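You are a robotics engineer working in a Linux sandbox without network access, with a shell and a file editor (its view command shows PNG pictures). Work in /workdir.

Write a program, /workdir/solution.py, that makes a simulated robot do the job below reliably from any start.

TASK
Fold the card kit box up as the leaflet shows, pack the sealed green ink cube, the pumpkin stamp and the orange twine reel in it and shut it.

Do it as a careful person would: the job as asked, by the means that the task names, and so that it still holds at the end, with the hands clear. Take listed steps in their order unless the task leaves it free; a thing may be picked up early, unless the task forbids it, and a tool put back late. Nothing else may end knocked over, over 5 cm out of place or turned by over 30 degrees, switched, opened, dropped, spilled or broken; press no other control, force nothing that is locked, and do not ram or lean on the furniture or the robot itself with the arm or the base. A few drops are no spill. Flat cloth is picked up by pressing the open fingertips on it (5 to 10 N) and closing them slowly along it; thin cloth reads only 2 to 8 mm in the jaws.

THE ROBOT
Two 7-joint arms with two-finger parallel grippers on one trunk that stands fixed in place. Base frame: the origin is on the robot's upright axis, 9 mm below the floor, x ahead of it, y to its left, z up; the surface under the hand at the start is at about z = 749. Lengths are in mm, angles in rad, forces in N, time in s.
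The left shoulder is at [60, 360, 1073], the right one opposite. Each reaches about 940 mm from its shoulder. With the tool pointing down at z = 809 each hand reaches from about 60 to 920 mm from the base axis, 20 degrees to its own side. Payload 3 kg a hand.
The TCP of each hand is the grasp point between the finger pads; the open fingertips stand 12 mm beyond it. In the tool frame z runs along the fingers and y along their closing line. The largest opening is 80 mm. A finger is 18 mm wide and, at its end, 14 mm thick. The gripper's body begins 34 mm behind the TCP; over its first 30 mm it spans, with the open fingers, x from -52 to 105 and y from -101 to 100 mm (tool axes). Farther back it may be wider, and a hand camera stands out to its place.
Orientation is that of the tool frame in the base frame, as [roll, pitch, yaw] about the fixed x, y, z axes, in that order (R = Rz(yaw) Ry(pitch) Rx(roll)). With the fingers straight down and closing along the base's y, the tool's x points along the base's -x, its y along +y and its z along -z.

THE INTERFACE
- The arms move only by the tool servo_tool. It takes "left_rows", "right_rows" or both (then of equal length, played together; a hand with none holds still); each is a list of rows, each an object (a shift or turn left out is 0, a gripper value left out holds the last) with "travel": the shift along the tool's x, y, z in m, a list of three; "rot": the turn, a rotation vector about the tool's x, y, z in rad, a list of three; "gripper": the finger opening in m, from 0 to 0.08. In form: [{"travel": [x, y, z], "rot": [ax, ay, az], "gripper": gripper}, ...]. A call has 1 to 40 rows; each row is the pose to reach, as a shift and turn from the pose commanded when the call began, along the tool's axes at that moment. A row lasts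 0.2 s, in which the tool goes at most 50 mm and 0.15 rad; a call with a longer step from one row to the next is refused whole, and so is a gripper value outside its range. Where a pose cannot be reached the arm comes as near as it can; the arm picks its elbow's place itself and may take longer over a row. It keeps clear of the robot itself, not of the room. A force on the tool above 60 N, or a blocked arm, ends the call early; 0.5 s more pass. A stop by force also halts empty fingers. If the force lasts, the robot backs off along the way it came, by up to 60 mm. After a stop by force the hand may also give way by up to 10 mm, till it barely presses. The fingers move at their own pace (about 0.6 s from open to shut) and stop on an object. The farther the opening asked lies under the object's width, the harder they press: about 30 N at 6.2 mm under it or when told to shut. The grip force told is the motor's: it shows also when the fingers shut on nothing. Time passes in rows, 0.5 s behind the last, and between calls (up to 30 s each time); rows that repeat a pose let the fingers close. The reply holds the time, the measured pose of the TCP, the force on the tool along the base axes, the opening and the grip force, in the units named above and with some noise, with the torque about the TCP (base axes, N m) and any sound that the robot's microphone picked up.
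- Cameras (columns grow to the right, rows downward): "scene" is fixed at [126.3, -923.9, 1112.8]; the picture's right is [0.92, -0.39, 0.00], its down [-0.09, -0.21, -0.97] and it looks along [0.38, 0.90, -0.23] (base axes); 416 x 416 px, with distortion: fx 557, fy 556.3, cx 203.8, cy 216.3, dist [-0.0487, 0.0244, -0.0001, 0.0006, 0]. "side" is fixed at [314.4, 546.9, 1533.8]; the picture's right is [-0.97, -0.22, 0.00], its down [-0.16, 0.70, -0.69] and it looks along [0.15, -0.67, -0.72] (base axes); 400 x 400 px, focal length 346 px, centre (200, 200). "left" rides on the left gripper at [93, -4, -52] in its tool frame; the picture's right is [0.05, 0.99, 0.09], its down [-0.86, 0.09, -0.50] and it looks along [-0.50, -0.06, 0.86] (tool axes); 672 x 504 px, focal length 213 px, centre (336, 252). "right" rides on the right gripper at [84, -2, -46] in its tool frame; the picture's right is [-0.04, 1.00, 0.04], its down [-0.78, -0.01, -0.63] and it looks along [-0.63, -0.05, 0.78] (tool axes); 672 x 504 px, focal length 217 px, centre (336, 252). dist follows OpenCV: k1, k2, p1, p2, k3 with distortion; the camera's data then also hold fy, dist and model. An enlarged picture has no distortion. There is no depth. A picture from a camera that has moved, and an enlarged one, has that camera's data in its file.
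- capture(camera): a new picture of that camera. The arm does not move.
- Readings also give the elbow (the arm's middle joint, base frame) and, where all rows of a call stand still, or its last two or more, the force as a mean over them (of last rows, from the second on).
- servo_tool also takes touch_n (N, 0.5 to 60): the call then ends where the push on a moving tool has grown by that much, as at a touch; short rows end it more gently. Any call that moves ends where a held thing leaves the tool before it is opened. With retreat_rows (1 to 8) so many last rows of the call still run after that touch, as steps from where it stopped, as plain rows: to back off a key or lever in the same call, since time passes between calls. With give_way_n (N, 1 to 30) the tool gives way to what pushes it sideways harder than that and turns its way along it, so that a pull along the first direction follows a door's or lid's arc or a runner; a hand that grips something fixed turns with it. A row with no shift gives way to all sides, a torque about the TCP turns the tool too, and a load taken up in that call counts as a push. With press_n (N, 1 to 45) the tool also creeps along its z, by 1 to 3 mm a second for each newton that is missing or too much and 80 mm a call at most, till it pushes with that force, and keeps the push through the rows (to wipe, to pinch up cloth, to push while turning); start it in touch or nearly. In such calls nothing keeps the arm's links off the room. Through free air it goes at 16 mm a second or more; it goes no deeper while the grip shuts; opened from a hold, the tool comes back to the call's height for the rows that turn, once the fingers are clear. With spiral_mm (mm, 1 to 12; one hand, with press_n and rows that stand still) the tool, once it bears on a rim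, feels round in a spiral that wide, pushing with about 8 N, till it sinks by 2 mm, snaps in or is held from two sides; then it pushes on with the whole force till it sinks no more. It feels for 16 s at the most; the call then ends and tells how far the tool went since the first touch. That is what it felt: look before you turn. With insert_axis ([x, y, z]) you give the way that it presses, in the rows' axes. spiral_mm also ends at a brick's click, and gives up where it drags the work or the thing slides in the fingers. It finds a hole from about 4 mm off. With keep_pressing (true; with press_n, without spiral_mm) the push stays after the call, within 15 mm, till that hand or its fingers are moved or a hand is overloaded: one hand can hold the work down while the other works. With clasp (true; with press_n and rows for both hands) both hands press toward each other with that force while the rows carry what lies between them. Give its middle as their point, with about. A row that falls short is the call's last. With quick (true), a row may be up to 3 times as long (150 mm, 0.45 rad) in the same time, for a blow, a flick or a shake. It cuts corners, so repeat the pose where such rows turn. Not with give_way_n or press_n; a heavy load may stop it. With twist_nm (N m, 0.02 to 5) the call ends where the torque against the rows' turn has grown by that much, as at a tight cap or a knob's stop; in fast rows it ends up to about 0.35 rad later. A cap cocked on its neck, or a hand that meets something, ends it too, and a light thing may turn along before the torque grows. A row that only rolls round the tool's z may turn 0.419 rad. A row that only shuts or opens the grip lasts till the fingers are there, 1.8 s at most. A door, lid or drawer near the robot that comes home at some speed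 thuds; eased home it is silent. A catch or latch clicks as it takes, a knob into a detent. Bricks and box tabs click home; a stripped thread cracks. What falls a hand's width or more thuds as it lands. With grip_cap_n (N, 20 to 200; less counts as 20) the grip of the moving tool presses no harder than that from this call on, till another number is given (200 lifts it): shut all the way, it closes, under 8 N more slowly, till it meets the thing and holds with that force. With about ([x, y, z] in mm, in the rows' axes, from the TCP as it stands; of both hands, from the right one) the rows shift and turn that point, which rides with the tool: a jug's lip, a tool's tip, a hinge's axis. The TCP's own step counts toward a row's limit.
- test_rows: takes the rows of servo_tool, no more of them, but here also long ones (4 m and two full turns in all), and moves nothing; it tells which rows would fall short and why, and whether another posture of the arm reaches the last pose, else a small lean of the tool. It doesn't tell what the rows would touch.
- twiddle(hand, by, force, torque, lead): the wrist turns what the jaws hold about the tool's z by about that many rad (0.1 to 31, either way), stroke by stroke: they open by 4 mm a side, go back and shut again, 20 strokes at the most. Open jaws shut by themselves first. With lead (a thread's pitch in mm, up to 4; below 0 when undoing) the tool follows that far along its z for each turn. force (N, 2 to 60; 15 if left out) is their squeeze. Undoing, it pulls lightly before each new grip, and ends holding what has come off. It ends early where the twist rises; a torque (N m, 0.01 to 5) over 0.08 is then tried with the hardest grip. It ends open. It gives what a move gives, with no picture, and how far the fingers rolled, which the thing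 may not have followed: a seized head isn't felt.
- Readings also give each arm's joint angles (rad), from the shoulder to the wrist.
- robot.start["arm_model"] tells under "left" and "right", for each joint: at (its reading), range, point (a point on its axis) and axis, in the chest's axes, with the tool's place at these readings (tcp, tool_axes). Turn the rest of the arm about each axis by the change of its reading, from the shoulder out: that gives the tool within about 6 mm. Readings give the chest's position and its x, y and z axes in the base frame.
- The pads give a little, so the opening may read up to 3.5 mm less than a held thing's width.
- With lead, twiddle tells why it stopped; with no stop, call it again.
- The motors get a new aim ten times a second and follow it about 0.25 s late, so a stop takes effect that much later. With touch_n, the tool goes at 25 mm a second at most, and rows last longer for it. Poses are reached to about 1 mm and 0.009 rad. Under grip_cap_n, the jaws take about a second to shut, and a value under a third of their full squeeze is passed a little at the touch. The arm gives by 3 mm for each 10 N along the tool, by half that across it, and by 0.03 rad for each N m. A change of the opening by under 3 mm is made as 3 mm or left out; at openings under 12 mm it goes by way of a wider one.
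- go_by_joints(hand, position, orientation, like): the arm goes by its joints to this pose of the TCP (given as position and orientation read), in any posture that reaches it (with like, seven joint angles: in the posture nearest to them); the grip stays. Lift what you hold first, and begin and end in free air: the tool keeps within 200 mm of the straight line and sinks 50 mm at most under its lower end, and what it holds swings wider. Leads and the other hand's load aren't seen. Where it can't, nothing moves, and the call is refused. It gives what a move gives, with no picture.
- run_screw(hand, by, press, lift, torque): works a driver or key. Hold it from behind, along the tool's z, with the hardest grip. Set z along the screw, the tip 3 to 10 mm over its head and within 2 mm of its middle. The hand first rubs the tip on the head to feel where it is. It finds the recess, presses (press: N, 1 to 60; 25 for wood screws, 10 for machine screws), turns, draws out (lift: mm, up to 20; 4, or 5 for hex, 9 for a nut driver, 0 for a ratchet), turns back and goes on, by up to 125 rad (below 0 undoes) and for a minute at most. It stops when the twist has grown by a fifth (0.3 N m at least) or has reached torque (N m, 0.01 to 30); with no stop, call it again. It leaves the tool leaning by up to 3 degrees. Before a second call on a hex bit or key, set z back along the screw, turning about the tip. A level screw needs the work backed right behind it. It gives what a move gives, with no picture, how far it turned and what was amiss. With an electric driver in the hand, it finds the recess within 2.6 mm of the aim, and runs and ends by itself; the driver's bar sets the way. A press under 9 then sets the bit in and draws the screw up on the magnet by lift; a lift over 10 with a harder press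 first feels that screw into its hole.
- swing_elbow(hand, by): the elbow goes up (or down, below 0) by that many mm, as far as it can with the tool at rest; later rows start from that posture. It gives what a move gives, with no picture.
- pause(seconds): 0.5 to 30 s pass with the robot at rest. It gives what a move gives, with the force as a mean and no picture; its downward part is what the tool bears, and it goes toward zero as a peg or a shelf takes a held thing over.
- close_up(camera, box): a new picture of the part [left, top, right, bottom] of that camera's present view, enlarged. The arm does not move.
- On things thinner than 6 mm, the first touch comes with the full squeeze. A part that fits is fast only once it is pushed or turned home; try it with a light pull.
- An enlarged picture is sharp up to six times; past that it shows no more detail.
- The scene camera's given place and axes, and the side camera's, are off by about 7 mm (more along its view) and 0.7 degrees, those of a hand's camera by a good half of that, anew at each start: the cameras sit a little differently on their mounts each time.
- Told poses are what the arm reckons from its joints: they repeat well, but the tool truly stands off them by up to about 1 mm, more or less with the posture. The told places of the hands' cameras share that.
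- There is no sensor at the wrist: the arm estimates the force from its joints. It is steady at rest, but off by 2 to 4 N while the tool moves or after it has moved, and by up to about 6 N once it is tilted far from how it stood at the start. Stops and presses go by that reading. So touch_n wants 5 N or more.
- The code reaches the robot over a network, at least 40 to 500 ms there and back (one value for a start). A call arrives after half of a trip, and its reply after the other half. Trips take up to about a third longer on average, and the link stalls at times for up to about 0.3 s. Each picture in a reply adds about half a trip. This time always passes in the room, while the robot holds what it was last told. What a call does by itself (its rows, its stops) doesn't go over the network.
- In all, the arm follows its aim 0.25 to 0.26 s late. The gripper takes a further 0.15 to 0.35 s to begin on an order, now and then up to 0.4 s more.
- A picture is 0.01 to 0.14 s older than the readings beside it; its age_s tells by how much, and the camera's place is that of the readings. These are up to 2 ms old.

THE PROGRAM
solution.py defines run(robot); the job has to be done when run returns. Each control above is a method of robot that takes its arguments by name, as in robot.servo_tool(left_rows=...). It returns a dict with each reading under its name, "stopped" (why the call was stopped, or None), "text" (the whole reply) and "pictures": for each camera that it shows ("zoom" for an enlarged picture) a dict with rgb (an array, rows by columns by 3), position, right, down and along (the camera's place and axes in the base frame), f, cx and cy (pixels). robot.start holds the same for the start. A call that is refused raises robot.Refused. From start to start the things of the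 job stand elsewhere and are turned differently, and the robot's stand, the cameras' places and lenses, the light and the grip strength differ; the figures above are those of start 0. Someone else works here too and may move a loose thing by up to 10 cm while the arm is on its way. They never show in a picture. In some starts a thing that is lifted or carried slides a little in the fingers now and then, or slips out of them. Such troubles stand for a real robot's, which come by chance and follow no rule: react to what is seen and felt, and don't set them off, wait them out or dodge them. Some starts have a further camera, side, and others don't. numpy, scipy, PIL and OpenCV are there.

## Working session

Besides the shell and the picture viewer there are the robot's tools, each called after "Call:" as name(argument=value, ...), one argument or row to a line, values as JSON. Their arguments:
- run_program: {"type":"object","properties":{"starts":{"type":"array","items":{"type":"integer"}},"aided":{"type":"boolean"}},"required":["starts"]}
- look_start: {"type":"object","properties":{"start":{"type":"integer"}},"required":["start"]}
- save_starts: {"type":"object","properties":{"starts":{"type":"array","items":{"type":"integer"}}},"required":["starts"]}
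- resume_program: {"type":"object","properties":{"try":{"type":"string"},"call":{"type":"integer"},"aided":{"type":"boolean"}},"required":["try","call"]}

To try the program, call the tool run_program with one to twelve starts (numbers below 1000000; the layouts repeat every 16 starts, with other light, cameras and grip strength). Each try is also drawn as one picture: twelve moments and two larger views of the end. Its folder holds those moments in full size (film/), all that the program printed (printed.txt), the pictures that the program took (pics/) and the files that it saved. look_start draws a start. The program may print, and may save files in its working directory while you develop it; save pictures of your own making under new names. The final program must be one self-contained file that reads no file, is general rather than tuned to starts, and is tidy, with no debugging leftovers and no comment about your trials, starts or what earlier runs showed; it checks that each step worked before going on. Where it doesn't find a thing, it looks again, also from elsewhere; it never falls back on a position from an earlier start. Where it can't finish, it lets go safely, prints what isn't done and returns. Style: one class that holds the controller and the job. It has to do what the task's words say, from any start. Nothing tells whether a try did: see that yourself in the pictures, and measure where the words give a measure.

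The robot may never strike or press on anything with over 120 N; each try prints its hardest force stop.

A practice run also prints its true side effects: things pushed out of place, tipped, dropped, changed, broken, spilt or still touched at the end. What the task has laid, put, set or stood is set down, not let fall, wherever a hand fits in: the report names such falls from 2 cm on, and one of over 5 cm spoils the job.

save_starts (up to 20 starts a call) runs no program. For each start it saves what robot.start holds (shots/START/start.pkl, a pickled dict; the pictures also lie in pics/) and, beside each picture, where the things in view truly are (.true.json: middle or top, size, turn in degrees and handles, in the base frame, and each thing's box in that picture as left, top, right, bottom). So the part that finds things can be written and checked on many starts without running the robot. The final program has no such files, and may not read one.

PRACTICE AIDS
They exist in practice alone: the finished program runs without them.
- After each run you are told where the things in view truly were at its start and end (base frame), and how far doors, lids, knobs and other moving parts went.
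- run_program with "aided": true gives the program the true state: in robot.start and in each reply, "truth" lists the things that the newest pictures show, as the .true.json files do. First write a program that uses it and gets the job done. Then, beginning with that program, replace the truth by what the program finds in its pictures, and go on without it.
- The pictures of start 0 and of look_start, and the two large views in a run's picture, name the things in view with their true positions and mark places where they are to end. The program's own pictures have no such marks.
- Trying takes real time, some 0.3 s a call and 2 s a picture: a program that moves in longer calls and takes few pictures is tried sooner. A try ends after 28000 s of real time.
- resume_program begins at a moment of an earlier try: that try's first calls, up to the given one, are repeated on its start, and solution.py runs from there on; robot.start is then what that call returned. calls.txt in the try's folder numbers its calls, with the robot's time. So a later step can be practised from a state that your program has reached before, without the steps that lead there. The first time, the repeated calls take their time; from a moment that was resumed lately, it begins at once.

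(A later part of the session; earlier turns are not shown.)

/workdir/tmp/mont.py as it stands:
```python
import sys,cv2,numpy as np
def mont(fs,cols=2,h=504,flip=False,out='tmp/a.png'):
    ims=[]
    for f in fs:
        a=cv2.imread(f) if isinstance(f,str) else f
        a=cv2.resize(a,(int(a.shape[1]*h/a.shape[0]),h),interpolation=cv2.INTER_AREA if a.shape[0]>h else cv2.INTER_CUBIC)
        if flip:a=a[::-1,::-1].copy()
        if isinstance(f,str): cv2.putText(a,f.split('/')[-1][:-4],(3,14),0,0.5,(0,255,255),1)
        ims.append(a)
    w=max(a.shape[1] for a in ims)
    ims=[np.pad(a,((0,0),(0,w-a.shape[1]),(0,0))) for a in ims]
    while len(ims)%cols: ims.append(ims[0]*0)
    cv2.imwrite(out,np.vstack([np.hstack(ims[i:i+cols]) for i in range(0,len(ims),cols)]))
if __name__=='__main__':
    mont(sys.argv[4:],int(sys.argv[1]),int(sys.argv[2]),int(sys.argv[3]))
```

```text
truly, parts that move: card kit box left back ear turns from 90 (shut) to 0 (open) degrees: 0 at the start, 0 to 160 on the way, 90 at the end; card kit box left lid wing turns from 90 (shut) to 0 (open) degrees: 0 at the start, -0.1 to 92 on the way, 87 at the end; card kit box left side turns from 90 (shut) to 0 (open) degrees: 0 at the start, 0 to 116.7 on the way, 88.8 at the end; card kit box back wall turns from 90 (shut) to 0 (open) degrees: -0 at the start, -0.3 to 90.7 on the way, 90.6 at the end; card kit box lid turns from 90 (shut) to 0 (open) degrees: -0 at the start, -0 to 88.8 on the way, 88.8 at the end; card kit box lid flap turns from 90 (shut) to 0 (open) degrees: 0 at the start, -3.5 to 170.6 on the way, 92.7 at the end; card kit box left front ear turns from 90 (shut) to 0 (open) degrees: -0 at the start, -0 to 114.6 on the way, 89.5 at the end; card kit box right lid wing turns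 from 90 (shut) to 0 (open) degrees: 0 at the start, 0 to 92.2 on the way, 87 at the end
The box is folded, packed and shut.

start 159: the program ran to its end; ended at 738 s after 444 calls; force stops 0; side effects: none; picture: runs/102_start159/film.png
truly, at the start (base frame, mm): card kit box middle [494.0, 188.0, 747.0], turned -109.0 degrees; sealed green ink cube middle [606.0, -89.0, 760.0], turned -26.0 degrees; card kit box inside top [496.0, 188.0, 749.0], turned -109.0 degrees; pumpkin stamp middle [545.0, -109.0, 762.0], turned 109.0 degrees; orange twine reel middle [487.0, -180.0, 763.0], turned 60.0 degrees; card kit box left back ear middle [607.0, 252.0, 747.0], turned to 0.0 degrees (shut 90.0, open 0.0); card kit box back wall middle [576.0, 160.0, 747.0], turned to -0.0 degrees (shut 90.0, open 0.0); card kit box left side middle [526.0, 280.0, 747.0], turned to 0.0 degrees (shut 90.0, open 0.0); card kit box left lid wing middle [685.0, 215.0, 747.0], turned to 0.0 degrees (shut 90.0, open 0.0); kit goods tray middle [559.0, -119.0, 752.0], turned -51.0 degrees; card kit box lid middle [654.0, 133.0, 747.0], turned to -0.0 degrees (shut 90.0, open 0.0); card kit box right back ear middle [544.0, 69.0, 747.0], turned to 0.0 degrees (shut 90.0, open 0.0); card kit box left front ear middle [441.0, 309.0, 747.0], turned to -0.0 degrees (shut 90.0, open 0.0); card kit box front wall middle [411.0, 217.0, 747.0], turned to -0.0 degrees (shut 90.0, open 0.0); card kit box right side middle [462.0, 96.0, 747.0], turned to 0.0 degrees (shut 90.0, open 0.0); card kit box right lid wing middle [628.0, 50.0, 747.0], turned to 0.0 degrees (shut 90.0, open 0.0)
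truly, at the end (base frame, mm): card kit box middle [523.0, 126.0, 747.0], turned -9.0 degrees; sealed green ink cube middle [526.0, 151.0, 759.0], turned -9.0 degrees; card kit box inside top [523.0, 128.0, 749.0], turned -9.0 degrees; pumpkin stamp middle [483.0, 119.0, 761.0], turned 168.0 degrees; orange twine reel middle [561.0, 113.0, 762.0], turned 16.0 degrees; card kit box wall top middle [513.0, 63.0, 789.0], turned to 80.9 degrees (shut 90.0, open 0.0); card kit box lid flap middle [514.0, 70.0, 772.0], turned to 91.5 degrees (shut 90.0, open 0.0); card kit box inner wall middle [513.0, 67.0, 769.0], turned to 98.0 degrees (shut 90.0, open 0.0); card kit box front wall middle [512.0, 60.0, 768.0], turned to 89.3 degrees (shut 90.0, open 0.0); card kit box lid middle [524.0, 130.0, 788.0], turned to 89.3 degrees (shut 90.0, open 0.0); card kit box left front ear middle [462.0, 72.0, 768.0], turned to 89.5 degrees (shut 90.0, open 0.0); card kit box right front ear middle [563.0, 55.0, 768.0], turned to 89.5 degrees (shut 90.0, open 0.0); card kit box left lid wing middle [452.0, 140.0, 773.0], turned to 87.0 degrees (shut 90.0, open 0.0); card kit box right lid wing middle [595.0, 116.0, 773.0], turned to 87.0 degrees (shut 90.0, open 0.0); card kit box left side middle [447.0, 138.0, 768.0], turned to 88.9 degrees (shut 90.0, open 0.0); card kit box right side middle [599.0, 113.0, 768.0], turned to 88.9 degrees (shut 90.0, open 0.0)
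truly, parts that move: card kit box left back ear turns from 90 (shut) to 0 (open) degrees: 0 at the start, 0 to 163.1 on the way, 90 at the end; card kit box back wall turns from 90 (shut) to 0 (open) degrees: -0 at the start, -0.3 to 91.1 on the way, 90.6 at the end; card kit box left side turns from 90 (shut) to 0 (open) degrees: 0 at the start, 0 to 117.8 on the way, 88.9 at the end; card kit box left lid wing turns from 90 (shut) to 0 (open) degrees: 0 at the start, -0.1 to 91.3 on the way, 87 at the end; card kit box lid turns from 90 (shut) to 0 (open) degrees: -0 at the start, -1.3 to 89.3 on the way, 89.3 at the end; card kit box right back ear turns from 90 (shut) to 0 (open) degrees: 0 at the start, 0 to 161.8 on the way, 90 at the end; card kit box left front ear turns from 90 (shut) to 0 (open) degrees: -0 at the start, -0 to 113.1 on the way, 89.5 at the end; card kit box front wall turns from 90 (shut) to 0 (open) degrees: -0 at the start, -0 to 90.8 on the way, 89.3 at the end
The box is folded, packed and shut.

start 160: the program ran to its end; ended at 867 s after 462 calls; force stops 0; side effects: none; picture: runs/102_start160/film.png
truly, at the start (base frame, mm): card kit box middle [541.0, -25.0, 750.0], turned 88.0 degrees; sealed green ink cube middle [331.0, -232.0, 762.0], turned -106.0 degrees; card kit box inside top [539.0, -25.0, 752.0], turned 88.0 degrees; pumpkin stamp middle [395.0, -218.0, 765.0], turned 114.0 degrees; orange twine reel middle [465.0, -275.0, 766.0], turned -67.0 degrees; card kit box right side middle [544.0, 72.0, 750.0], turned to 0.0 degrees (shut 90.0, open 0.0); card kit box right back ear middle [458.0, 75.0, 750.0], turned to 0.0 degrees (shut 90.0, open 0.0); card kit box right front ear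 middle [633.0, 68.0, 750.0], turned to -0.0 degrees (shut 90.0, open 0.0); card kit box back wall middle [454.0, -22.0, 750.0], turned to -0.0 degrees (shut 90.0, open 0.0); card kit box right lid wing middle [372.0, 68.0, 750.0], turned to 0.0 degrees (shut 90.0, open 0.0); card kit box front wall middle [628.0, -29.0, 750.0], turned to -0.0 degrees (shut 90.0, open 0.0); card kit box wall top middle [652.0, -29.0, 750.0], turned to -0.0 degrees (shut 90.0, open 0.0); card kit box inner wall middle [675.0, -30.0, 750.0], turned to 0.0 degrees (shut 90.0, open 0.0); kit goods tray middle [404.0, -236.0, 754.0], turned 66.0 degrees; card kit box lid middle [372.0, -19.0, 750.0], turned to -0.0 degrees (shut 90.0, open 0.0); card kit box left side middle [537.0, -122.0, 750.0], turned to 0.0 degrees (shut 90.0, open 0.0)
truly, at the end (base frame, mm): card kit box middle [529.0, 132.0, 750.0], turned -9.0 degrees; sealed green ink cube middle [532.0, 161.0, 761.0], turned -98.0 degrees; card kit box inside top [529.0, 134.0, 752.0], turned -9.0 degrees; pumpkin stamp middle [492.0, 122.0, 764.0], turned 170.0 degrees; orange twine reel middle [565.0, 118.0, 765.0], turned -129.0 degrees; card kit box wall top middle [518.0, 69.0, 792.0], turned to 80.5 degrees (shut 90.0, open 0.0); card kit box lid flap middle [519.0, 76.0, 776.0], turned to 92.2 degrees (shut 90.0, open 0.0); card kit box inner wall middle [519.0, 73.0, 772.0], turned to 98.3 degrees (shut 90.0, open 0.0); card kit box front wall middle [518.0, 66.0, 771.0], turned to 89.3 degrees (shut 90.0, open 0.0); card kit box lid middle [529.0, 136.0, 791.0], turned to 89.0 degrees (shut 90.0, open 0.0); card kit box left front ear middle [468.0, 78.0, 771.0], turned to 89.5 degrees (shut 90.0, open 0.0); card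 kit box right front ear middle [569.0, 61.0, 771.0], turned to 89.5 degrees (shut 90.0, open 0.0); card kit box left lid wing middle [457.0, 146.0, 776.0], turned to 87.0 degrees (shut 90.0, open 0.0); card kit box right lid wing middle [601.0, 122.0, 776.0], turned to 87.0 degrees (shut 90.0, open 0.0); card kit box left side middle [453.0, 144.0, 771.0], turned to 88.9 degrees (shut 90.0, open 0.0); card kit box right side middle [604.0, 119.0, 771.0], turned to 88.9 degrees (shut 90.0, open 0.0)
truly, parts that move: card kit box right side turns from 90 (shut) to 0 (open) degrees: 0 at the start, 0 to 116.3 on the way, 88.9 at the end; card kit box right back ear turns from 90 (shut) to 0 (open) degrees: 0 at the start, 0 to 161.7 on the way, 90 at the end; card kit box right front ear turns from 90 (shut) to 0 (open) degrees: -0 at the start, -0 to 113.5 on the way, 89.5 at the end; card kit box back wall turns from 90 (shut) to 0 (open) degrees: -0 at the start, -0.2 to 90.8 on the way, 90.6 at the end; card kit box right lid wing turns from 90 (shut) to 0 (open) degrees: 0 at the start, 0 to 91.5 on the way, 87 at the end; card kit box front wall turns from 90 (shut) to 0 (open) degrees: -0 at the start, -0 to 90.8 on the way, 89.3 at the end; card kit box wall top turns from 90 (shut) to 0 (open) degrees: -0 at the start, -1 to 98.2 on the way, 80.5 at the end; card kit box inner wall turns from 90 (shut) to 0 (open) degrees: 0 at the start, -9.4 to 108.3 on the way, 98.3 at the end
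pack: the ink cube is no longer where it was seen
The box is folded, packed and shut.

start 161: the program ran to its end; ended at 716 s after 445 calls; force stops 0; side effects: none; picture: runs/102_start161/film.png
truly, at the start (base frame, mm): card kit box middle [438.0, 200.0, 737.0], turned 0.0 degrees; sealed green ink cube middle [403.0, -104.0, 750.0], turned -125.0 degrees; card kit box inside top [438.0, 202.0, 738.0], turned 0.0 degrees; pumpkin stamp middle [492.0, -105.0, 751.0], turned 155.0 degrees; orange twine reel middle [568.0, -84.0, 752.0], turned -177.0 degrees; card kit box right back ear middle [535.0, 286.0, 737.0], turned to 0.0 degrees (shut 90.0, open 0.0); card kit box right side middle [535.0, 199.0, 737.0], turned to 0.0 degrees (shut 90.0, open 0.0); card kit box back wall middle [438.0, 287.0, 737.0], turned to -0.0 degrees (shut 90.0, open 0.0); card kit box right lid wing middle [526.0, 371.0, 737.0], turned to 0.0 degrees (shut 90.0, open 0.0); card kit box right front ear middle [535.0, 111.0, 737.0], turned to -0.0 degrees (shut 90.0, open 0.0); card kit box lid middle [439.0, 369.0, 737.0], turned to -0.0 degrees (shut 90.0, open 0.0); card kit box front wall middle [438.0, 113.0, 737.0], turned to -0.0 degrees (shut 90.0, open 0.0); card kit box wall top middle [438.0, 89.0, 737.0], turned to -0.0 degrees (shut 90.0, open 0.0); card kit box left back ear middle [342.0, 287.0, 737.0], turned to 0.0 degrees (shut 90.0, open 0.0); card kit box left side middle [341.0, 200.0, 737.0], turned to 0.0 degrees (shut 90.0, open 0.0); card kit box lid flap middle [439.0, 447.0, 737.0], turned to 0.0 degrees (shut 90.0, open 0.0)
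truly, at the end (base frame, mm): card kit box middle [486.0, 129.0, 737.0], turned -7.0 degrees; sealed green ink cube middle [491.0, 155.0, 749.0], turned -97.0 degrees; card kit box inside top [486.0, 131.0, 738.0], turned -7.0 degrees; pumpkin stamp middle [443.0, 123.0, 750.0], turned 173.0 degrees; orange twine reel middle [522.0, 118.0, 751.0], turned 125.0 degrees; card kit box wall top middle [478.0, 66.0, 778.0], turned to 81.2 degrees (shut 90.0, open 0.0); card kit box lid flap middle [479.0, 73.0, 762.0], turned to 91.5 degrees (shut 90.0, open 0.0); card kit box inner wall middle [478.0, 70.0, 759.0], turned to 97.7 degrees (shut 90.0, open 0.0); card kit box front wall middle [477.0, 63.0, 758.0], turned to 89.3 degrees (shut 90.0, open 0.0); card kit box lid middle [486.0, 134.0, 778.0], turned to 89.4 degrees (shut 90.0, open 0.0); card kit box left front ear middle [427.0, 73.0, 758.0], turned to 89.5 degrees (shut 90.0, open 0.0); card kit box right front ear middle [528.0, 60.0, 758.0], turned to 89.5 degrees (shut 90.0, open 0.0); card kit box left lid wing middle [414.0, 140.0, 763.0], turned to 87.0 degrees (shut 90.0, open 0.0); card kit box right lid wing middle [558.0, 122.0, 763.0], turned to 87.0 degrees (shut 90.0, open 0.0); card kit box left side middle [409.0, 139.0, 758.0], turned to 88.9 degrees (shut 90.0, open 0.0); card kit box right side middle [562.0, 120.0, 758.0], turned to 88.9 degrees (shut 90.0, open 0.0)
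truly, parts that move: card kit box right back ear turns from 90 (shut) to 0 (open) degrees: 0 at the start, 0 to 162.9 on the way, 90 at the end; card kit box right side turns from 90 (shut) to 0 (open) degrees: 0 at the start, 0 to 116.2 on the way, 88.9 at the end; card kit box back wall turns from 90 (shut) to 0 (open) degrees: -0 at the start, -0.3 to 90.7 on the way, 90.6 at the end; card kit box right lid wing turns from 90 (shut) to 0 (open) degrees: 0 at the start, 0 to 91.9 on the way, 87 at the end; card kit box right front ear turns from 90 (shut) to 0 (open) degrees: -0 at the start, -0 to 111.2 on the way, 89.5 at the end; card kit box lid turns from 90 (shut) to 0 (open) degrees: -0 at the start, -0 to 89.4 on the way, 89.4 at the end; card kit box front wall turns from 90 (shut) to 0 (open) degrees: -0 at the start, -0 to 90.8 on the way, 89.3 at the end; card kit box wall top turns from 90 (shut) to 0 (open) degrees: -0 at the start, -0 to 97.5 on the way, 81.2 at the end
The box is folded, packed and shut.

start 162: the program ran to its end; ended at 845 s after 419 calls; force stops 0; side effects: none; picture: runs/102_start162/film.png
truly, at the start (base frame, mm): card kit box middle [652.0, 197.0, 743.0], turned 97.0 degrees; sealed green ink cube middle [655.0, -103.0, 756.0], turned 58.0 degrees; card kit box inside top [651.0, 197.0, 744.0], turned 97.0 degrees; pumpkin stamp middle [566.0, -135.0, 757.0], turned -66.0 degrees; orange twine reel middle [509.0, -125.0, 758.0], turned -23.0 degrees; card kit box back wall middle [566.0, 186.0, 743.0], turned to -0.0 degrees (shut 90.0, open 0.0); card kit box right back ear middle [554.0, 282.0, 743.0], turned to 0.0 degrees (shut 90.0, open 0.0); kit goods tray middle [588.0, -132.0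, 747.0], turned -81.0 degrees; card kit box lid middle [485.0, 175.0, 743.0], turned to -0.0 degrees (shut 90.0, open 0.0); card kit box right side middle [640.0, 293.0, 743.0], turned to 0.0 degrees (shut 90.0, open 0.0); card kit box right lid wing middle [471.0, 261.0, 743.0], turned to 0.0 degrees (shut 90.0, open 0.0); card kit box left back ear middle [579.0, 90.0, 743.0], turned to 0.0 degrees (shut 90.0, open 0.0); card kit box left lid wing middle [493.0, 88.0, 743.0], turned to 0.0 degrees (shut 90.0, open 0.0); card kit box left side middle [665.0, 100.0, 743.0], turned to 0.0 degrees (shut 90.0, open 0.0); card kit box lid flap middle [408.0, 165.0, 743.0], turned to 0.0 degrees (shut 90.0, open 0.0); card kit box front wall middle [739.0, 208.0, 743.0], turned to -0.0 degrees (shut 90.0, open 0.0)
truly, at the end (base frame, mm): card kit box middle [526.0, 146.0, 743.0], turned -6.0 degrees; sealed green ink cube middle [528.0, 173.0, 754.0], turned 84.0 degrees; card kit box inside top [527.0, 148.0, 744.0], turned -6.0 degrees; pumpkin stamp middle [490.0, 140.0, 756.0], turned -6.0 degrees; orange twine reel middle [563.0, 135.0, 757.0], turned -87.0 degrees; card kit box wall top middle [520.0, 83.0, 784.0], turned to 81.9 degrees (shut 90.0, open 0.0); card kit box lid flap middle [521.0, 91.0, 768.0], turned to 92.9 degrees (shut 90.0, open 0.0); card kit box inner wall middle [520.0, 87.0, 764.0], turned to 97.0 degrees (shut 90.0, open 0.0); card kit box front wall middle [520.0, 80.0, 763.0], turned to 89.3 degrees (shut 90.0, open 0.0); card kit box lid middle [527.0, 151.0, 784.0], turned to 89.0 degrees (shut 90.0, open 0.0); card kit box left front ear middle [469.0, 88.0, 764.0], turned to 89.5 degrees (shut 90.0, open 0.0); card kit box right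 front ear middle [571.0, 78.0, 764.0], turned to 89.5 degrees (shut 90.0, open 0.0); card kit box left lid wing middle [454.0, 156.0, 769.0], turned to 87.0 degrees (shut 90.0, open 0.0); card kit box right lid wing middle [599.0, 141.0, 769.0], turned to 87.0 degrees (shut 90.0, open 0.0); card kit box left side middle [450.0, 154.0, 763.0], turned to 88.9 degrees (shut 90.0, open 0.0); card kit box right side middle [603.0, 139.0, 763.0], turned to 88.9 degrees (shut 90.0, open 0.0)
truly, parts that move: card kit box back wall turns from 90 (shut) to 0 (open) degrees: -0 at the start, -0.3 to 91.3 on the way, 90.6 at the end; card kit box right back ear turns from 90 (shut) to 0 (open) degrees: 0 at the start, 0 to 162.9 on the way, 90 at the end; card kit box lid turns from 90 (shut) to 0 (open) degrees: -0 at the start, -0.1 to 89 on the way, 89 at the end; card kit box right side turns from 90 (shut) to 0 (open) degrees: 0 at the start, 0 to 112.4 on the way, 88.9 at the end; card kit box right lid wing turns from 90 (shut) to 0 (open) degrees: 0 at the start, 0 to 91.2 on the way, 87 at the end; card kit box left back ear turns from 90 (shut) to 0 (open) degrees: 0 at the start, 0 to 160.9 on the way, 90 at the end; card kit box left lid wing turns from 90 (shut) to 0 (open) degrees: 0 at the start, -0.1 to 87.6 on the way, 87 at the end; card kit box left side turns from 90 (shut) to 0 (open) degrees: 0 at the start, 0 to 115.5 on the way, 88.9 at the end
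pack: the twine reel clings to a finger
The box is folded, packed and shut.

start 163: the program ran to its end; ended at 821 s after 411 calls; force stops 0; side effects: none; picture: runs/102_start163/film.png
truly, at the start (base frame, mm): card kit box middle [573.0, 139.0, 733.0], turned 60.0 degrees; sealed green ink cube middle [562.0, -179.0, 745.0], turned -72.0 degrees; card kit box inside top [572.0, 140.0, 734.0], turned 60.0 degrees; pumpkin stamp middle [481.0, -129.0, 747.0], turned -140.0 degrees; orange twine reel middle [384.0, -132.0, 748.0], turned 42.0 degrees; kit goods tray middle [482.0, -148.0, 737.0], turned -96.0 degrees; card kit box back wall middle [498.0, 184.0, 733.0], turned to -0.0 degrees (shut 90.0, open 0.0); card kit box lid middle [427.0, 225.0, 733.0], turned to -0.0 degrees (shut 90.0, open 0.0); card kit box left back ear middle [449.0, 100.0, 733.0], turned to 0.0 degrees (shut 90.0, open 0.0); card kit box right back ear middle [548.0, 267.0, 733.0], turned to 0.0 degrees (shut 90.0, open 0.0); card kit box left lid wing middle [381.0, 151.0, 733.0], turned to 0.0 degrees (shut 90.0, open 0.0); card kit box left side middle [524.0, 56.0, 733.0], turned to 0.0 degrees (shut 90.0, open 0.0); card kit box right lid wing middle [469.0, 302.0, 733.0], turned to 0.0 degrees (shut 90.0, open 0.0); card kit box right side middle [622.0, 223.0, 733.0], turned to 0.0 degrees (shut 90.0, open 0.0); card kit box lid flap middle [360.0, 264.0, 733.0], turned to 0.0 degrees (shut 90.0, open 0.0); card kit box front wall middle [648.0, 95.0, 733.0], turned to -0.0 degrees (shut 90.0, open 0.0)
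truly, at the end (base frame, mm): card kit box middle [525.0, 139.0, 733.0], turned -5.0 degrees; sealed green ink cube middle [527.0, 165.0, 744.0], turned -95.0 degrees; card kit box inside top [525.0, 141.0, 734.0], turned -5.0 degrees; pumpkin stamp middle [482.0, 133.0, 746.0], turned 174.0 degrees; orange twine reel middle [561.0, 127.0, 747.0], turned -22.0 degrees; card kit box wall top middle [519.0, 76.0, 775.0], turned to 80.0 degrees (shut 90.0, open 0.0); card kit box lid flap middle [519.0, 83.0, 759.0], turned to 92.8 degrees (shut 90.0, open 0.0); card kit box inner wall middle [519.0, 80.0, 755.0], turned to 98.9 degrees (shut 90.0, open 0.0); card kit box front wall middle [518.0, 73.0, 754.0], turned to 89.4 degrees (shut 90.0, open 0.0); card kit box lid middle [525.0, 144.0, 775.0], turned to 88.7 degrees (shut 90.0, open 0.0); card kit box left front ear middle [468.0, 81.0, 754.0], turned to 89.5 degrees (shut 90.0, open 0.0); card kit box right front ear middle [570.0, 71.0, 754.0], turned to 89.5 degrees (shut 90.0, open 0.0); card kit box left lid wing middle [452.0, 148.0, 759.0], turned to 87.0 degrees (shut 90.0, open 0.0); card kit box right lid wing middle [597.0, 134.0, 759.0], turned to 87.0 degrees (shut 90.0, open 0.0); card kit box left side middle [448.0, 146.0, 754.0], turned to 88.8 degrees (shut 90.0, open 0.0); card kit box right side middle [601.0, 132.0, 754.0], turned to 88.8 degrees (shut 90.0, open 0.0)
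truly, parts that move: card kit box back wall turns from 90 (shut) to 0 (open) degrees: -0 at the start, -0.5 to 91.5 on the way, 90.6 at the end; card kit box lid turns from 90 (shut) to 0 (open) degrees: -0 at the start, -2.4 to 88.7 on the way, 88.7 at the end; card kit box left back ear turns from 90 (shut) to 0 (open) degrees: 0 at the start, 0 to 164.7 on the way, 90 at the end; card kit box right back ear turns from 90 (shut) to 0 (open) degrees: 0 at the start, 0 to 163.2 on the way, 90 at the end; card kit box left lid wing turns from 90 (shut) to 0 (open) degrees: 0 at the start, -0.1 to 90.6 on the way, 87 at the end; card kit box left side turns from 90 (shut) to 0 (open) degrees: 0 at the start, 0 to 116.2 on the way, 88.8 at the end; card kit box right lid wing turns from 90 (shut) to 0 (open) degrees: 0 at the start, 0 to 90.5 on the way, 87 at the end; card kit box right side turns from 90 (shut) to 0 (open) degrees: 0 at the start, 0 to 111.2 on the way, 88.8 at the end
The box is folded, packed and shut.

start 164: the program ran to its end; ended at 821 s after 464 calls; force stops 0; side effects: none; picture: runs/102_start164/film.png
truly, at the start (base frame, mm): card kit box middle [537.0, 111.0, 732.0], turned 101.0 degrees; sealed green ink cube middle [485.0, -103.0, 746.0], turned -83.0 degrees; card kit box inside top [535.0, 110.0, 733.0], turned 101.0 degrees; pumpkin stamp middle [493.0, -178.0, 746.0], turned -174.0 degrees; orange twine reel middle [526.0, -268.0, 747.0], turned -63.0 degrees; kit goods tray middle [502.0, -188.0, 736.0], turned 13.0 degrees; card kit box front wall middle [623.0, 128.0, 732.0], turned to -0.0 degrees (shut 90.0, open 0.0); card kit box wall top middle [646.0, 132.0, 732.0], turned to -0.0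 degrees (shut 90.0, open 0.0); card kit box inner wall middle [669.0, 137.0, 732.0], turned to -0.0 degrees (shut 90.0, open 0.0); card kit box right front ear middle [605.0, 223.0, 732.0], turned to -0.0 degrees (shut 90.0, open 0.0); card kit box left front ear middle [643.0, 33.0, 732.0], turned to -0.0 degrees (shut 90.0, open 0.0); card kit box right side middle [518.0, 206.0, 732.0], turned to 0.0 degrees (shut 90.0, open 0.0); card kit box left side middle [556.0, 15.0, 732.0], turned to 0.0 degrees (shut 90.0, open 0.0); card kit box back wall middle [452.0, 94.0, 732.0], turned to -0.0 degrees (shut 90.0, open 0.0); card kit box right back ear middle [433.0, 189.0, 732.0], turned to 0.0 degrees (shut 90.0, open 0.0); card kit box left back ear middle [471.0, -1.0, 732.0], turned to 0.0 degrees (shut 90.0, open 0.0)
truly, at the end (base frame, mm): card kit box middle [524.0, 127.0, 732.0], turned -9.0 degrees; sealed green ink cube middle [527.0, 155.0, 745.0], turned -99.0 degrees; card kit box inside top [525.0, 129.0, 733.0], turned -9.0 degrees; pumpkin stamp middle [480.0, 127.0, 745.0], turned 170.0 degrees; orange twine reel middle [563.0, 122.0, 746.0], turned -125.0 degrees; card kit box wall top middle [515.0, 64.0, 773.0], turned to 80.8 degrees (shut 90.0, open 0.0); card kit box lid flap middle [516.0, 71.0, 758.0], turned to 91.8 degrees (shut 90.0, open 0.0); card kit box inner wall middle [515.0, 68.0, 754.0], turned to 98.1 degrees (shut 90.0, open 0.0); card kit box front wall middle [514.0, 61.0, 752.0], turned to 89.3 degrees (shut 90.0, open 0.0); card kit box lid middle [525.0, 131.0, 773.0], turned to 88.8 degrees (shut 90.0, open 0.0); card kit box left front ear middle [464.0, 72.0, 753.0], turned to 89.5 degrees (shut 90.0, open 0.0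); card kit box right front ear middle [565.0, 57.0, 753.0], turned to 89.5 degrees (shut 90.0, open 0.0); card kit box left lid wing middle [453.0, 140.0, 758.0], turned to 87.0 degrees (shut 90.0, open 0.0); card kit box right lid wing middle [597.0, 118.0, 758.0], turned to 87.0 degrees (shut 90.0, open 0.0); card kit box left side middle [448.0, 139.0, 752.0], turned to 88.8 degrees (shut 90.0, open 0.0); card kit box right side middle [600.0, 115.0, 752.0], turned to 88.8 degrees (shut 90.0, open 0.0)
truly, parts that move: card kit box front wall turns from 90 (shut) to 0 (open) degrees: -0 at the start, -0 to 90.8 on the way, 89.3 at the end; card kit box wall top turns from 90 (shut) to 0 (open) degrees: -0 at the start, -0 to 98 on the way, 80.8 at the end; card kit box inner wall turns from 90 (shut) to 0 (open) degrees: -0 at the start, -9.7 to 108.3 on the way, 98.1 at the end; card kit box right front ear turns from 90 (shut) to 0 (open) degrees: -0 at the start, -0 to 111.1 on the way, 89.5 at the end; card kit box left front ear turns from 90 (shut) to 0 (open) degrees: -0 at the start, -0 to 113.6 on the way, 89.5 at the end; card kit box right side turns from 90 (shut) to 0 (open) degrees: 0 at the start, 0 to 114.6 on the way, 88.8 at the end; card kit box left side turns from 90 (shut) to 0 (open) degrees: 0 at the start, 0 to 117.9 on the way, 88.8 at the end; card kit box back wall turns from 90 (shut) to 0 (open) degrees: -0 at the start, -0.3 to 90.8 on the way, 90.6 at the end
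The box is folded, packed and shut.

start 165: the program ran to its end; ended at 734 s after 403 calls; force stops 0; side effects: none; picture: runs/102_start165/film.png
truly, at the start (base frame, mm): card kit box middle [417.0, 222.0, 749.0], turned -45.0 degrees; sealed green ink cube middle [459.0, -82.0, 762.0], turned 81.0 degrees; card kit box inside top [418.0, 223.0, 751.0], turned -45.0 degrees; pumpkin stamp middle [539.0, -85.0, 764.0], turned -140.0 degrees; orange twine reel middle [580.0, -126.0, 766.0], turned 133.0 degrees; kit goods tray middle [525.0, -100.0, 753.0], turned 53.0 degrees; card kit box lid middle [536.0, 342.0, 749.0], turned to -0.0 degrees (shut 90.0, open 0.0); card kit box right lid wing middle [600.0, 282.0, 749.0], turned to 0.0 degrees (shut 90.0, open 0.0); card kit box back wall middle [479.0, 284.0, 749.0], turned to -0.0 degrees (shut 90.0, open 0.0); card kit box right back ear middle [547.0, 215.0, 749.0], turned to 0.0 degrees (shut 90.0, open 0.0); card kit box lid flap middle [591.0, 397.0, 749.0], turned to 0.0 degrees (shut 90.0, open 0.0); card kit box left lid wing middle [476.0, 405.0, 749.0], turned to 0.0 degrees (shut 90.0, open 0.0); card kit box left back ear middle [409.0, 351.0, 749.0], turned to 0.0 degrees (shut 90.0, open 0.0); card kit box right side middle [486.0, 153.0, 749.0], turned to 0.0 degrees (shut 90.0, open 0.0); card kit box right front ear middle [423.0, 90.0, 749.0], turned to -0.0 degrees (shut 90.0, open 0.0); card kit box left side middle [348.0, 290.0, 749.0], turned to 0.0 degrees (shut 90.0, open 0.0)
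truly, at the end (base frame, mm): card kit box middle [520.0, 133.0, 749.0], turned -6.0 degrees; sealed green ink cube middle [523.0, 157.0, 761.0], turned 84.0 degrees; card kit box inside top [520.0, 134.0, 751.0], turned -6.0 degrees; card kit box wall top middle [514.0, 69.0, 791.0], turned to 80.0 degrees (shut 90.0, open 0.0); card kit box lid flap middle [514.0, 77.0, 776.0], turned to 92.1 degrees (shut 90.0, open 0.0); card kit box inner wall middle [514.0, 73.0, 771.0], turned to 98.8 degrees (shut 90.0, open 0.0); card kit box front wall middle [513.0, 66.0, 770.0], turned to 89.4 degrees (shut 90.0, open 0.0); card kit box lid middle [520.0, 137.0, 791.0], turned to 88.6 degrees (shut 90.0, open 0.0); card kit box left front ear middle [463.0, 75.0, 770.0], turned to 89.5 degrees (shut 90.0, open 0.0); card kit box right front ear middle [565.0, 64.0, 770.0], turned to 89.5 degrees (shut 90.0, open 0.0); card kit box left lid wing middle [448.0, 142.0, 776.0], turned to 87.0 degrees (shut 90.0, open 0.0); card kit box right lid wing middle [593.0, 127.0, 776.0], turned to 87.0 degrees (shut 90.0, open 0.0); card kit box left side middle [443.0, 141.0, 770.0], turned to 88.8 degrees (shut 90.0, open 0.0); card kit box right side middle [597.0, 125.0, 770.0], turned to 88.8 degrees (shut 90.0, open 0.0); card kit box back wall middle [527.0, 199.0, 770.0], turned to 90.6 degrees (shut 90.0, open 0.0); card kit box left back ear middle [473.0, 201.0, 770.0], turned to 90.1 degrees (shut 90.0, open 0.0)
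truly, parts that move: card kit box lid turns from 90 (shut) to 0 (open) degrees: -0 at the start, -0 to 88.6 on the way, 88.6 at the end; card kit box right lid wing turns from 90 (shut) to 0 (open) degrees: 0 at the start, 0 to 90.7 on the way, 87 at the end; card kit box back wall turns from 90 (shut) to 0 (open) degrees: -0 at the start, -0.3 to 90.7 on the way, 90.6 at the end; card kit box right back ear turns from 90 (shut) to 0 (open) degrees: 0 at the start, 0 to 162.5 on the way, 90.1 at the end; card kit box lid flap turns from 90 (shut) to 0 (open) degrees: 0 at the start, -3.7 to 170.4 on the way, 92.1 at the end; card kit box left lid wing turns from 90 (shut) to 0 (open) degrees: 0 at the start, -0.1 to 89.3 on the way, 87 at the end; card kit box left back ear turns from 90 (shut) to 0 (open) degrees: 0 at the start, 0 to 160.6 on the way, 90.1 at the end; card kit box right side turns from 90 (shut) to 0 (open) degrees: 0 at the start, 0 to 111.9 on the way, 88.8 at the end
The box is folded, packed and shut.

start 166: the program ran to its end; ended at 760 s after 432 calls; force stops 0; side effects: none; picture: runs/102_start166/film.png
truly, at the start (base frame, mm): card kit box middle [590.0, 144.0, 737.0], turned 73.0 degrees; sealed green ink cube middle [547.0, -152.0, 749.0], turned 78.0 degrees; card kit box inside top [589.0, 144.0, 738.0], turned 73.0 degrees; pumpkin stamp middle [629.0, -154.0, 751.0], turned 32.0 degrees; orange twine reel middle [705.0, -152.0, 752.0], turned 168.0 degrees; card kit box right side middle [619.0, 237.0, 737.0], turned to 0.0 degrees (shut 90.0, open 0.0); card kit box right front ear middle [704.0, 210.0, 737.0], turned to -0.0 degrees (shut 90.0, open 0.0); card kit box right back ear middle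 [536.0, 262.0, 737.0], turned to 0.0 degrees (shut 90.0, open 0.0); card kit box front wall middle [674.0, 118.0, 737.0], turned to -0.0 degrees (shut 90.0, open 0.0); card kit box back wall middle [507.0, 170.0, 737.0], turned to -0.0 degrees (shut 90.0, open 0.0); card kit box wall top middle [697.0, 111.0, 737.0], turned to -0.0 degrees (shut 90.0, open 0.0); card kit box right lid wing middle [452.0, 278.0, 737.0], turned to 0.0 degrees (shut 90.0, open 0.0); card kit box inner wall middle [719.0, 104.0, 737.0], turned to 0.0 degrees (shut 90.0, open 0.0); kit goods tray middle [638.0, -133.0, 740.0], turned 85.0 degrees; card kit box lid middle [429.0, 194.0, 737.0], turned to -0.0 degrees (shut 90.0, open 0.0); card kit box left side middle [562.0, 51.0, 737.0], turned to 0.0 degrees (shut 90.0, open 0.0)
truly, at the end (base frame, mm): card kit box middle [530.0, 119.0, 737.0], turned -10.0 degrees; sealed green ink cube middle [532.0, 145.0, 749.0], turned 81.0 degrees; card kit box inside top [530.0, 121.0, 738.0], turned -10.0 degrees; pumpkin stamp middle [485.0, 118.0, 750.0], turned -11.0 degrees; orange twine reel middle [564.0, 108.0, 751.0], turned 93.0 degrees; card kit box wall top middle [519.0, 57.0, 778.0], turned to 81.1 degrees (shut 90.0, open 0.0); card kit box lid flap middle [520.0, 64.0, 760.0], turned to 91.6 degrees (shut 90.0, open 0.0); card kit box inner wall middle [520.0, 60.0, 759.0], turned to 97.8 degrees (shut 90.0, open 0.0); card kit box front wall middle [518.0, 53.0, 757.0], turned to 89.3 degrees (shut 90.0, open 0.0); card kit box lid middle [530.0, 124.0, 777.0], turned to 90.0 degrees (shut 90.0, open 0.0); card kit box left front ear middle [469.0, 65.0, 758.0], turned to 89.5 degrees (shut 90.0, open 0.0); card kit box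 right front ear middle [570.0, 48.0, 758.0], turned to 89.5 degrees (shut 90.0, open 0.0); card kit box left lid wing middle [458.0, 134.0, 762.0], turned to 87.1 degrees (shut 90.0, open 0.0); card kit box right lid wing middle [602.0, 109.0, 762.0], turned to 87.1 degrees (shut 90.0, open 0.0); card kit box left side middle [454.0, 132.0, 757.0], turned to 89.0 degrees (shut 90.0, open 0.0); card kit box right side middle [605.0, 107.0, 757.0], turned to 89.0 degrees (shut 90.0, open 0.0)
truly, parts that move: card kit box right side turns from 90 (shut) to 0 (open) degrees: 0 at the start, 0 to 116.2 on the way, 89 at the end; card kit box right front ear turns from 90 (shut) to 0 (open) degrees: -0 at the start, -0 to 113.9 on the way, 89.5 at the end; card kit box right back ear turns from 90 (shut) to 0 (open) degrees: 0 at the start, 0 to 163 on the way, 90 at the end; card kit box front wall turns from 90 (shut) to 0 (open) degrees: -0 at the start, -0 to 90.8 on the way, 89.3 at the end; card kit box back wall turns from 90 (shut) to 0 (open) degrees: -0 at the start, -0.3 to 90.8 on the way, 90.6 at the end; card kit box wall top turns from 90 (shut) to 0 (open) degrees: -0 at the start, -0 to 97.4 on the way, 81.1 at the end; card kit box right lid wing turns from 90 (shut) to 0 (open) degrees: 0 at the start, 0 to 94.1 on the way, 87.1 at the end; card kit box inner wall turns from 90 (shut) to 0 (open) degrees: 0 at the start, -10.1 to 108.4 on the way, 97.8 at the end
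The box is folded, packed and shut.

start 168: the program ran to its end; ended at 888 s after 469 calls; force stops 0; side effects: none; picture: runs/102_start168/film.png
truly, at the start (base frame, mm): card kit box middle [489.0, 222.0, 734.0], turned 147.0 degrees; sealed green ink cube middle [346.0, -113.0, 748.0], turned 110.0 degrees; card kit box inside top [488.0, 221.0, 735.0], turned 147.0 degrees; pumpkin stamp middle [431.0, -100.0, 749.0], turned 163.0 degrees; orange twine reel middle [527.0, -76.0, 750.0], turned 121.0 degrees; card kit box right side middle [407.0, 275.0, 734.0], turned to 0.0 degrees (shut 90.0, open 0.0); card kit box right front ear middle [456.0, 349.0, 734.0], turned to -0.0 degrees (shut 90.0, open 0.0); card kit box front wall middle [536.0, 295.0, 734.0], turned to -0.0 degrees (shut 90.0, open 0.0); card kit box wall top middle [549.0, 315.0, 734.0], turned to -0.0 degrees (shut 90.0, open 0.0); card kit box right back ear middle [360.0, 202.0, 734.0], turned to 0.0 degrees (shut 90.0, open 0.0); card kit box inner wall middle [562.0, 335.0, 734.0], turned to 0.0 degrees (shut 90.0, open 0.0); card kit box back wall middle [441.0, 149.0, 734.0], turned to -0.0 degrees (shut 90.0, open 0.0); card kit box left side middle [570.0, 169.0, 734.0], turned to 0.0 degrees (shut 90.0, open 0.0); card kit box left front ear middle [618.0, 244.0, 734.0], turned to -0.0 degrees (shut 90.0, open 0.0); card kit box left back ear middle [523.0, 97.0, 734.0], turned to 0.0 degrees (shut 90.0, open 0.0); card kit box right lid wing middle [322.0, 125.0, 734.0], turned to 0.0 degrees (shut 90.0, open 0.0)
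truly, at the end (base frame, mm): card kit box middle [504.0, 126.0, 734.0], turned -10.0 degrees; sealed green ink cube middle [507.0, 151.0, 747.0], turned 170.0 degrees; card kit box inside top [504.0, 128.0, 735.0], turned -10.0 degrees; pumpkin stamp middle [460.0, 124.0, 747.0], turned 170.0 degrees; orange twine reel middle [540.0, 115.0, 749.0], turned 43.0 degrees; card kit box wall top middle [493.0, 63.0, 776.0], turned to 80.6 degrees (shut 90.0, open 0.0); card kit box lid flap middle [494.0, 71.0, 757.0], turned to 92.3 degrees (shut 90.0, open 0.0); card kit box inner wall middle [493.0, 67.0, 756.0], turned to 98.3 degrees (shut 90.0, open 0.0); card kit box front wall middle [492.0, 60.0, 755.0], turned to 89.4 degrees (shut 90.0, open 0.0); card kit box lid middle [504.0, 130.0, 774.0], turned to 90.3 degrees (shut 90.0, open 0.0); card kit box left front ear middle [442.0, 72.0, 755.0], turned to 89.5 degrees (shut 90.0, open 0.0); card kit box right front ear middle [543.0, 55.0, 755.0], turned to 89.5 degrees (shut 90.0, open 0.0); card kit box left lid wing middle [432.0, 141.0, 759.0], turned to 87.1 degrees (shut 90.0, open 0.0); card kit box right lid wing middle [576.0, 116.0, 759.0], turned to 87.1 degrees (shut 90.0, open 0.0); card kit box left side middle [428.0, 139.0, 755.0], turned to 89.0 degrees (shut 90.0, open 0.0); card kit box right side middle [579.0, 113.0, 755.0], turned to 89.0 degrees (shut 90.0, open 0.0)
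truly, parts that move: card kit box right side turns from 90 (shut) to 0 (open) degrees: 0 at the start, 0 to 114.2 on the way, 89 at the end; card kit box right front ear turns from 90 (shut) to 0 (open) degrees: -0 at the start, -0 to 113.1 on the way, 89.5 at the end; card kit box front wall turns from 90 (shut) to 0 (open) degrees: -0 at the start, -0 to 90.8 on the way, 89.4 at the end; card kit box wall top turns from 90 (shut) to 0 (open) degrees: -0 at the start, -0 to 97.9 on the way, 80.6 at the end; card kit box right back ear turns from 90 (shut) to 0 (open) degrees: 0 at the start, 0 to 161.5 on the way, 90 at the end; card kit box inner wall turns from 90 (shut) to 0 (open) degrees: 0 at the start, -10 to 109 on the way, 98.3 at the end; card kit box back wall turns from 90 (shut) to 0 (open) degrees: -0 at the start, -0.3 to 90.7 on the way, 90.6 at the end; card kit box left side turns from 90 (shut) to 0 (open) degrees: 0 at the start, 0 to 118 on the way, 89 at the end
The box is folded, packed and shut.
```

```bash
cd /workdir/tmp && cmp ../solution.py final_102.py && echo same && python3 - <<'E'
from mont import mont
import glob,cv2
ims=[]
for d in sorted(glob.glob('/workdir/runs/102_start*')):
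    f=sorted(glob.glob(d+'/pics/*right.png'))
    for k in(-4,-1):
        a=cv2.imread(f[k])[170:400,190:460].copy(); cv2.putText(a,d[-3:],(3,16),0,0.6,(0,255,255),2); ims.append(a)
mont(ims,6,230,out='/workdir/tmp/a.png')
f=sorted(glob.glob('/workdir/runs/102_start162/pics/*right.png'))
mont(f[-11:-3],4,330,out='/workdir/tmp/b.png')
E
```

```text
same
```

View /workdir/tmp/a.png

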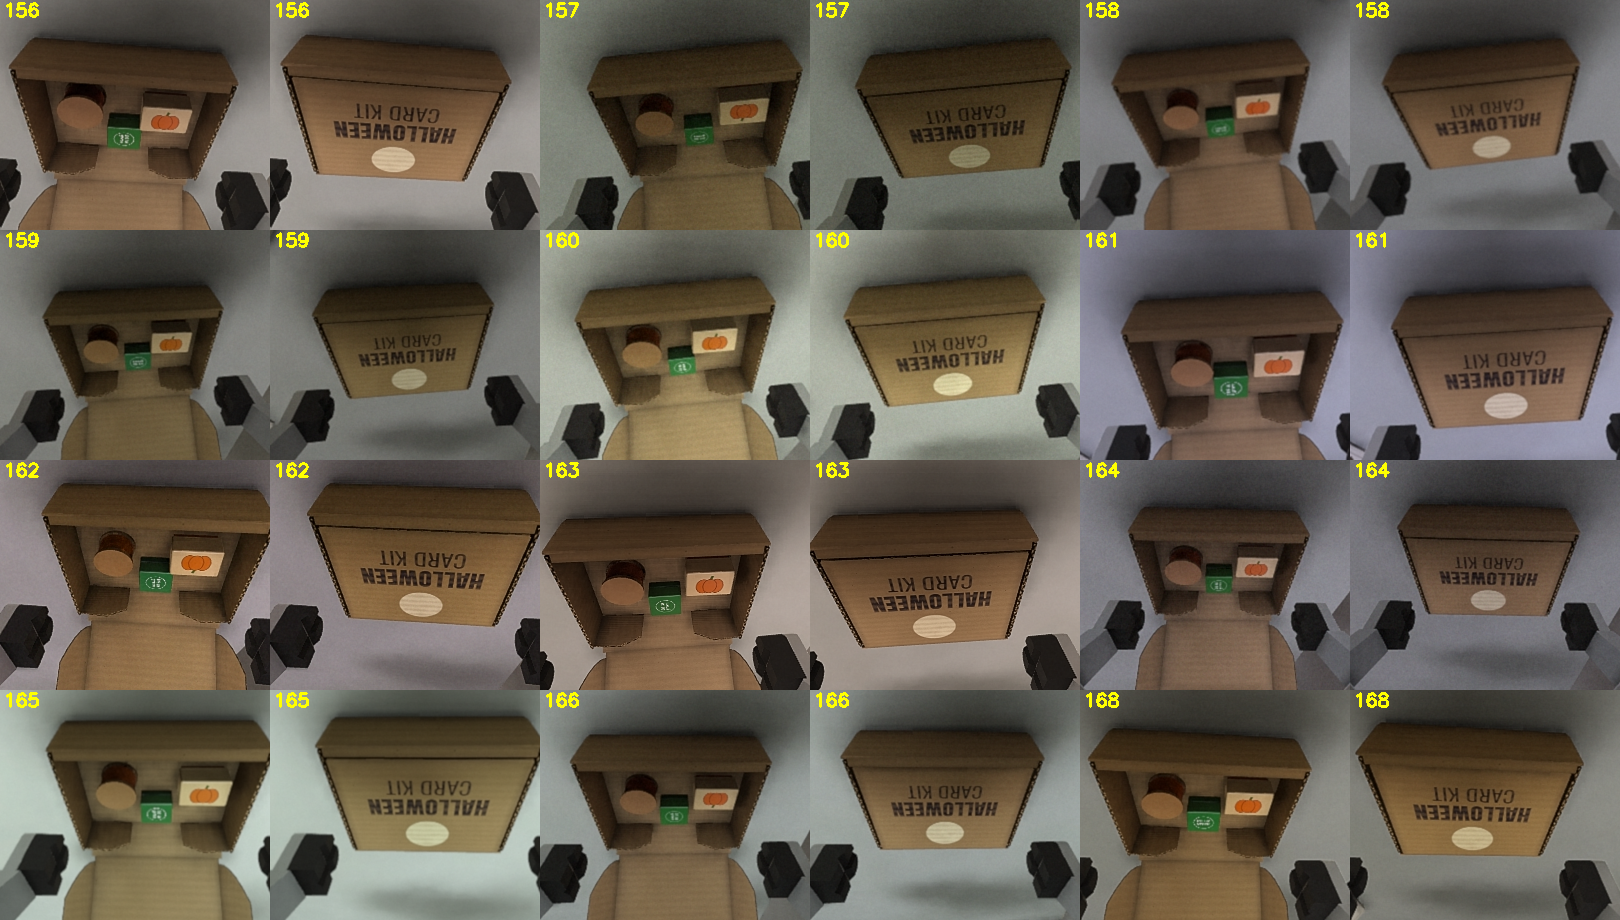

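View /workdir/tmp/b.png

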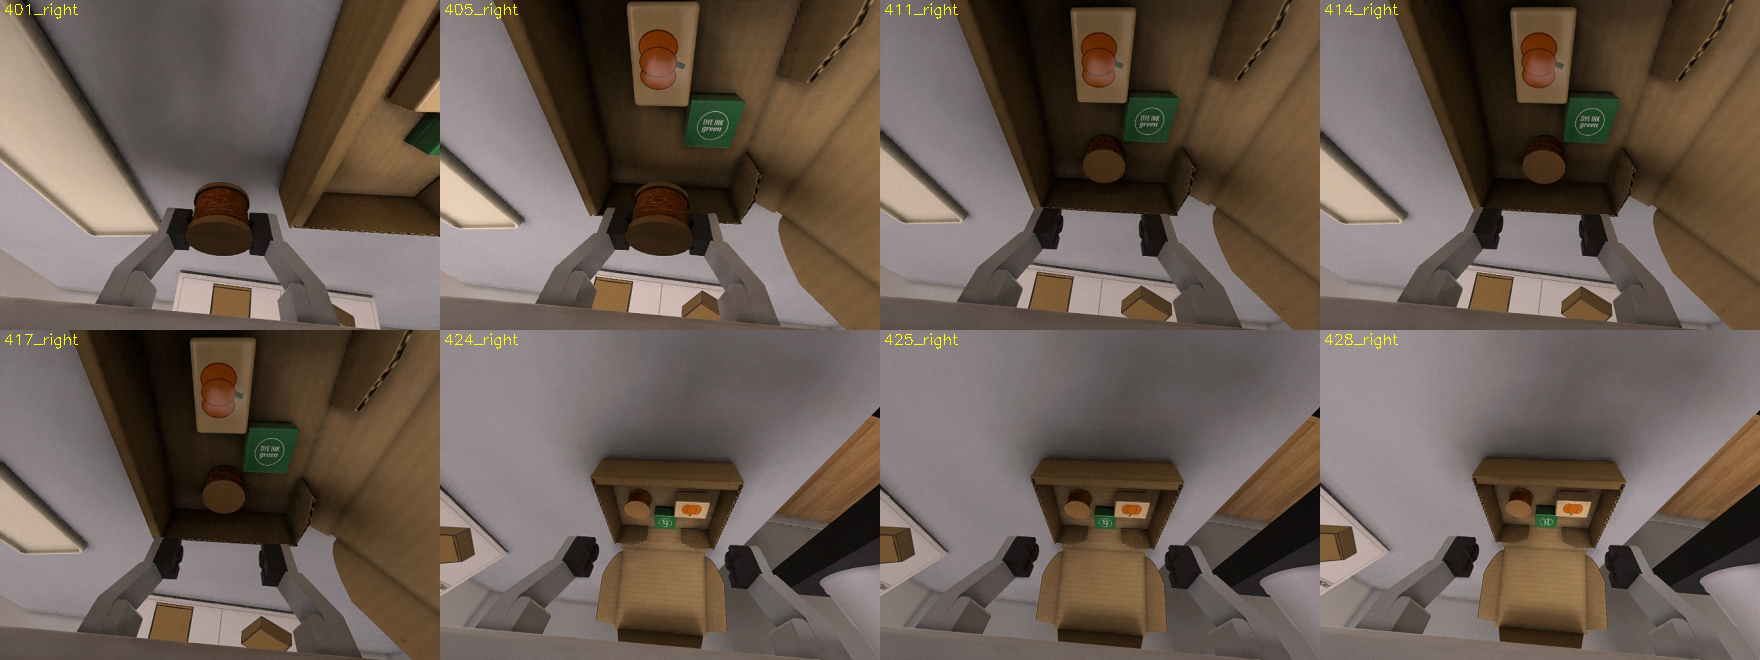

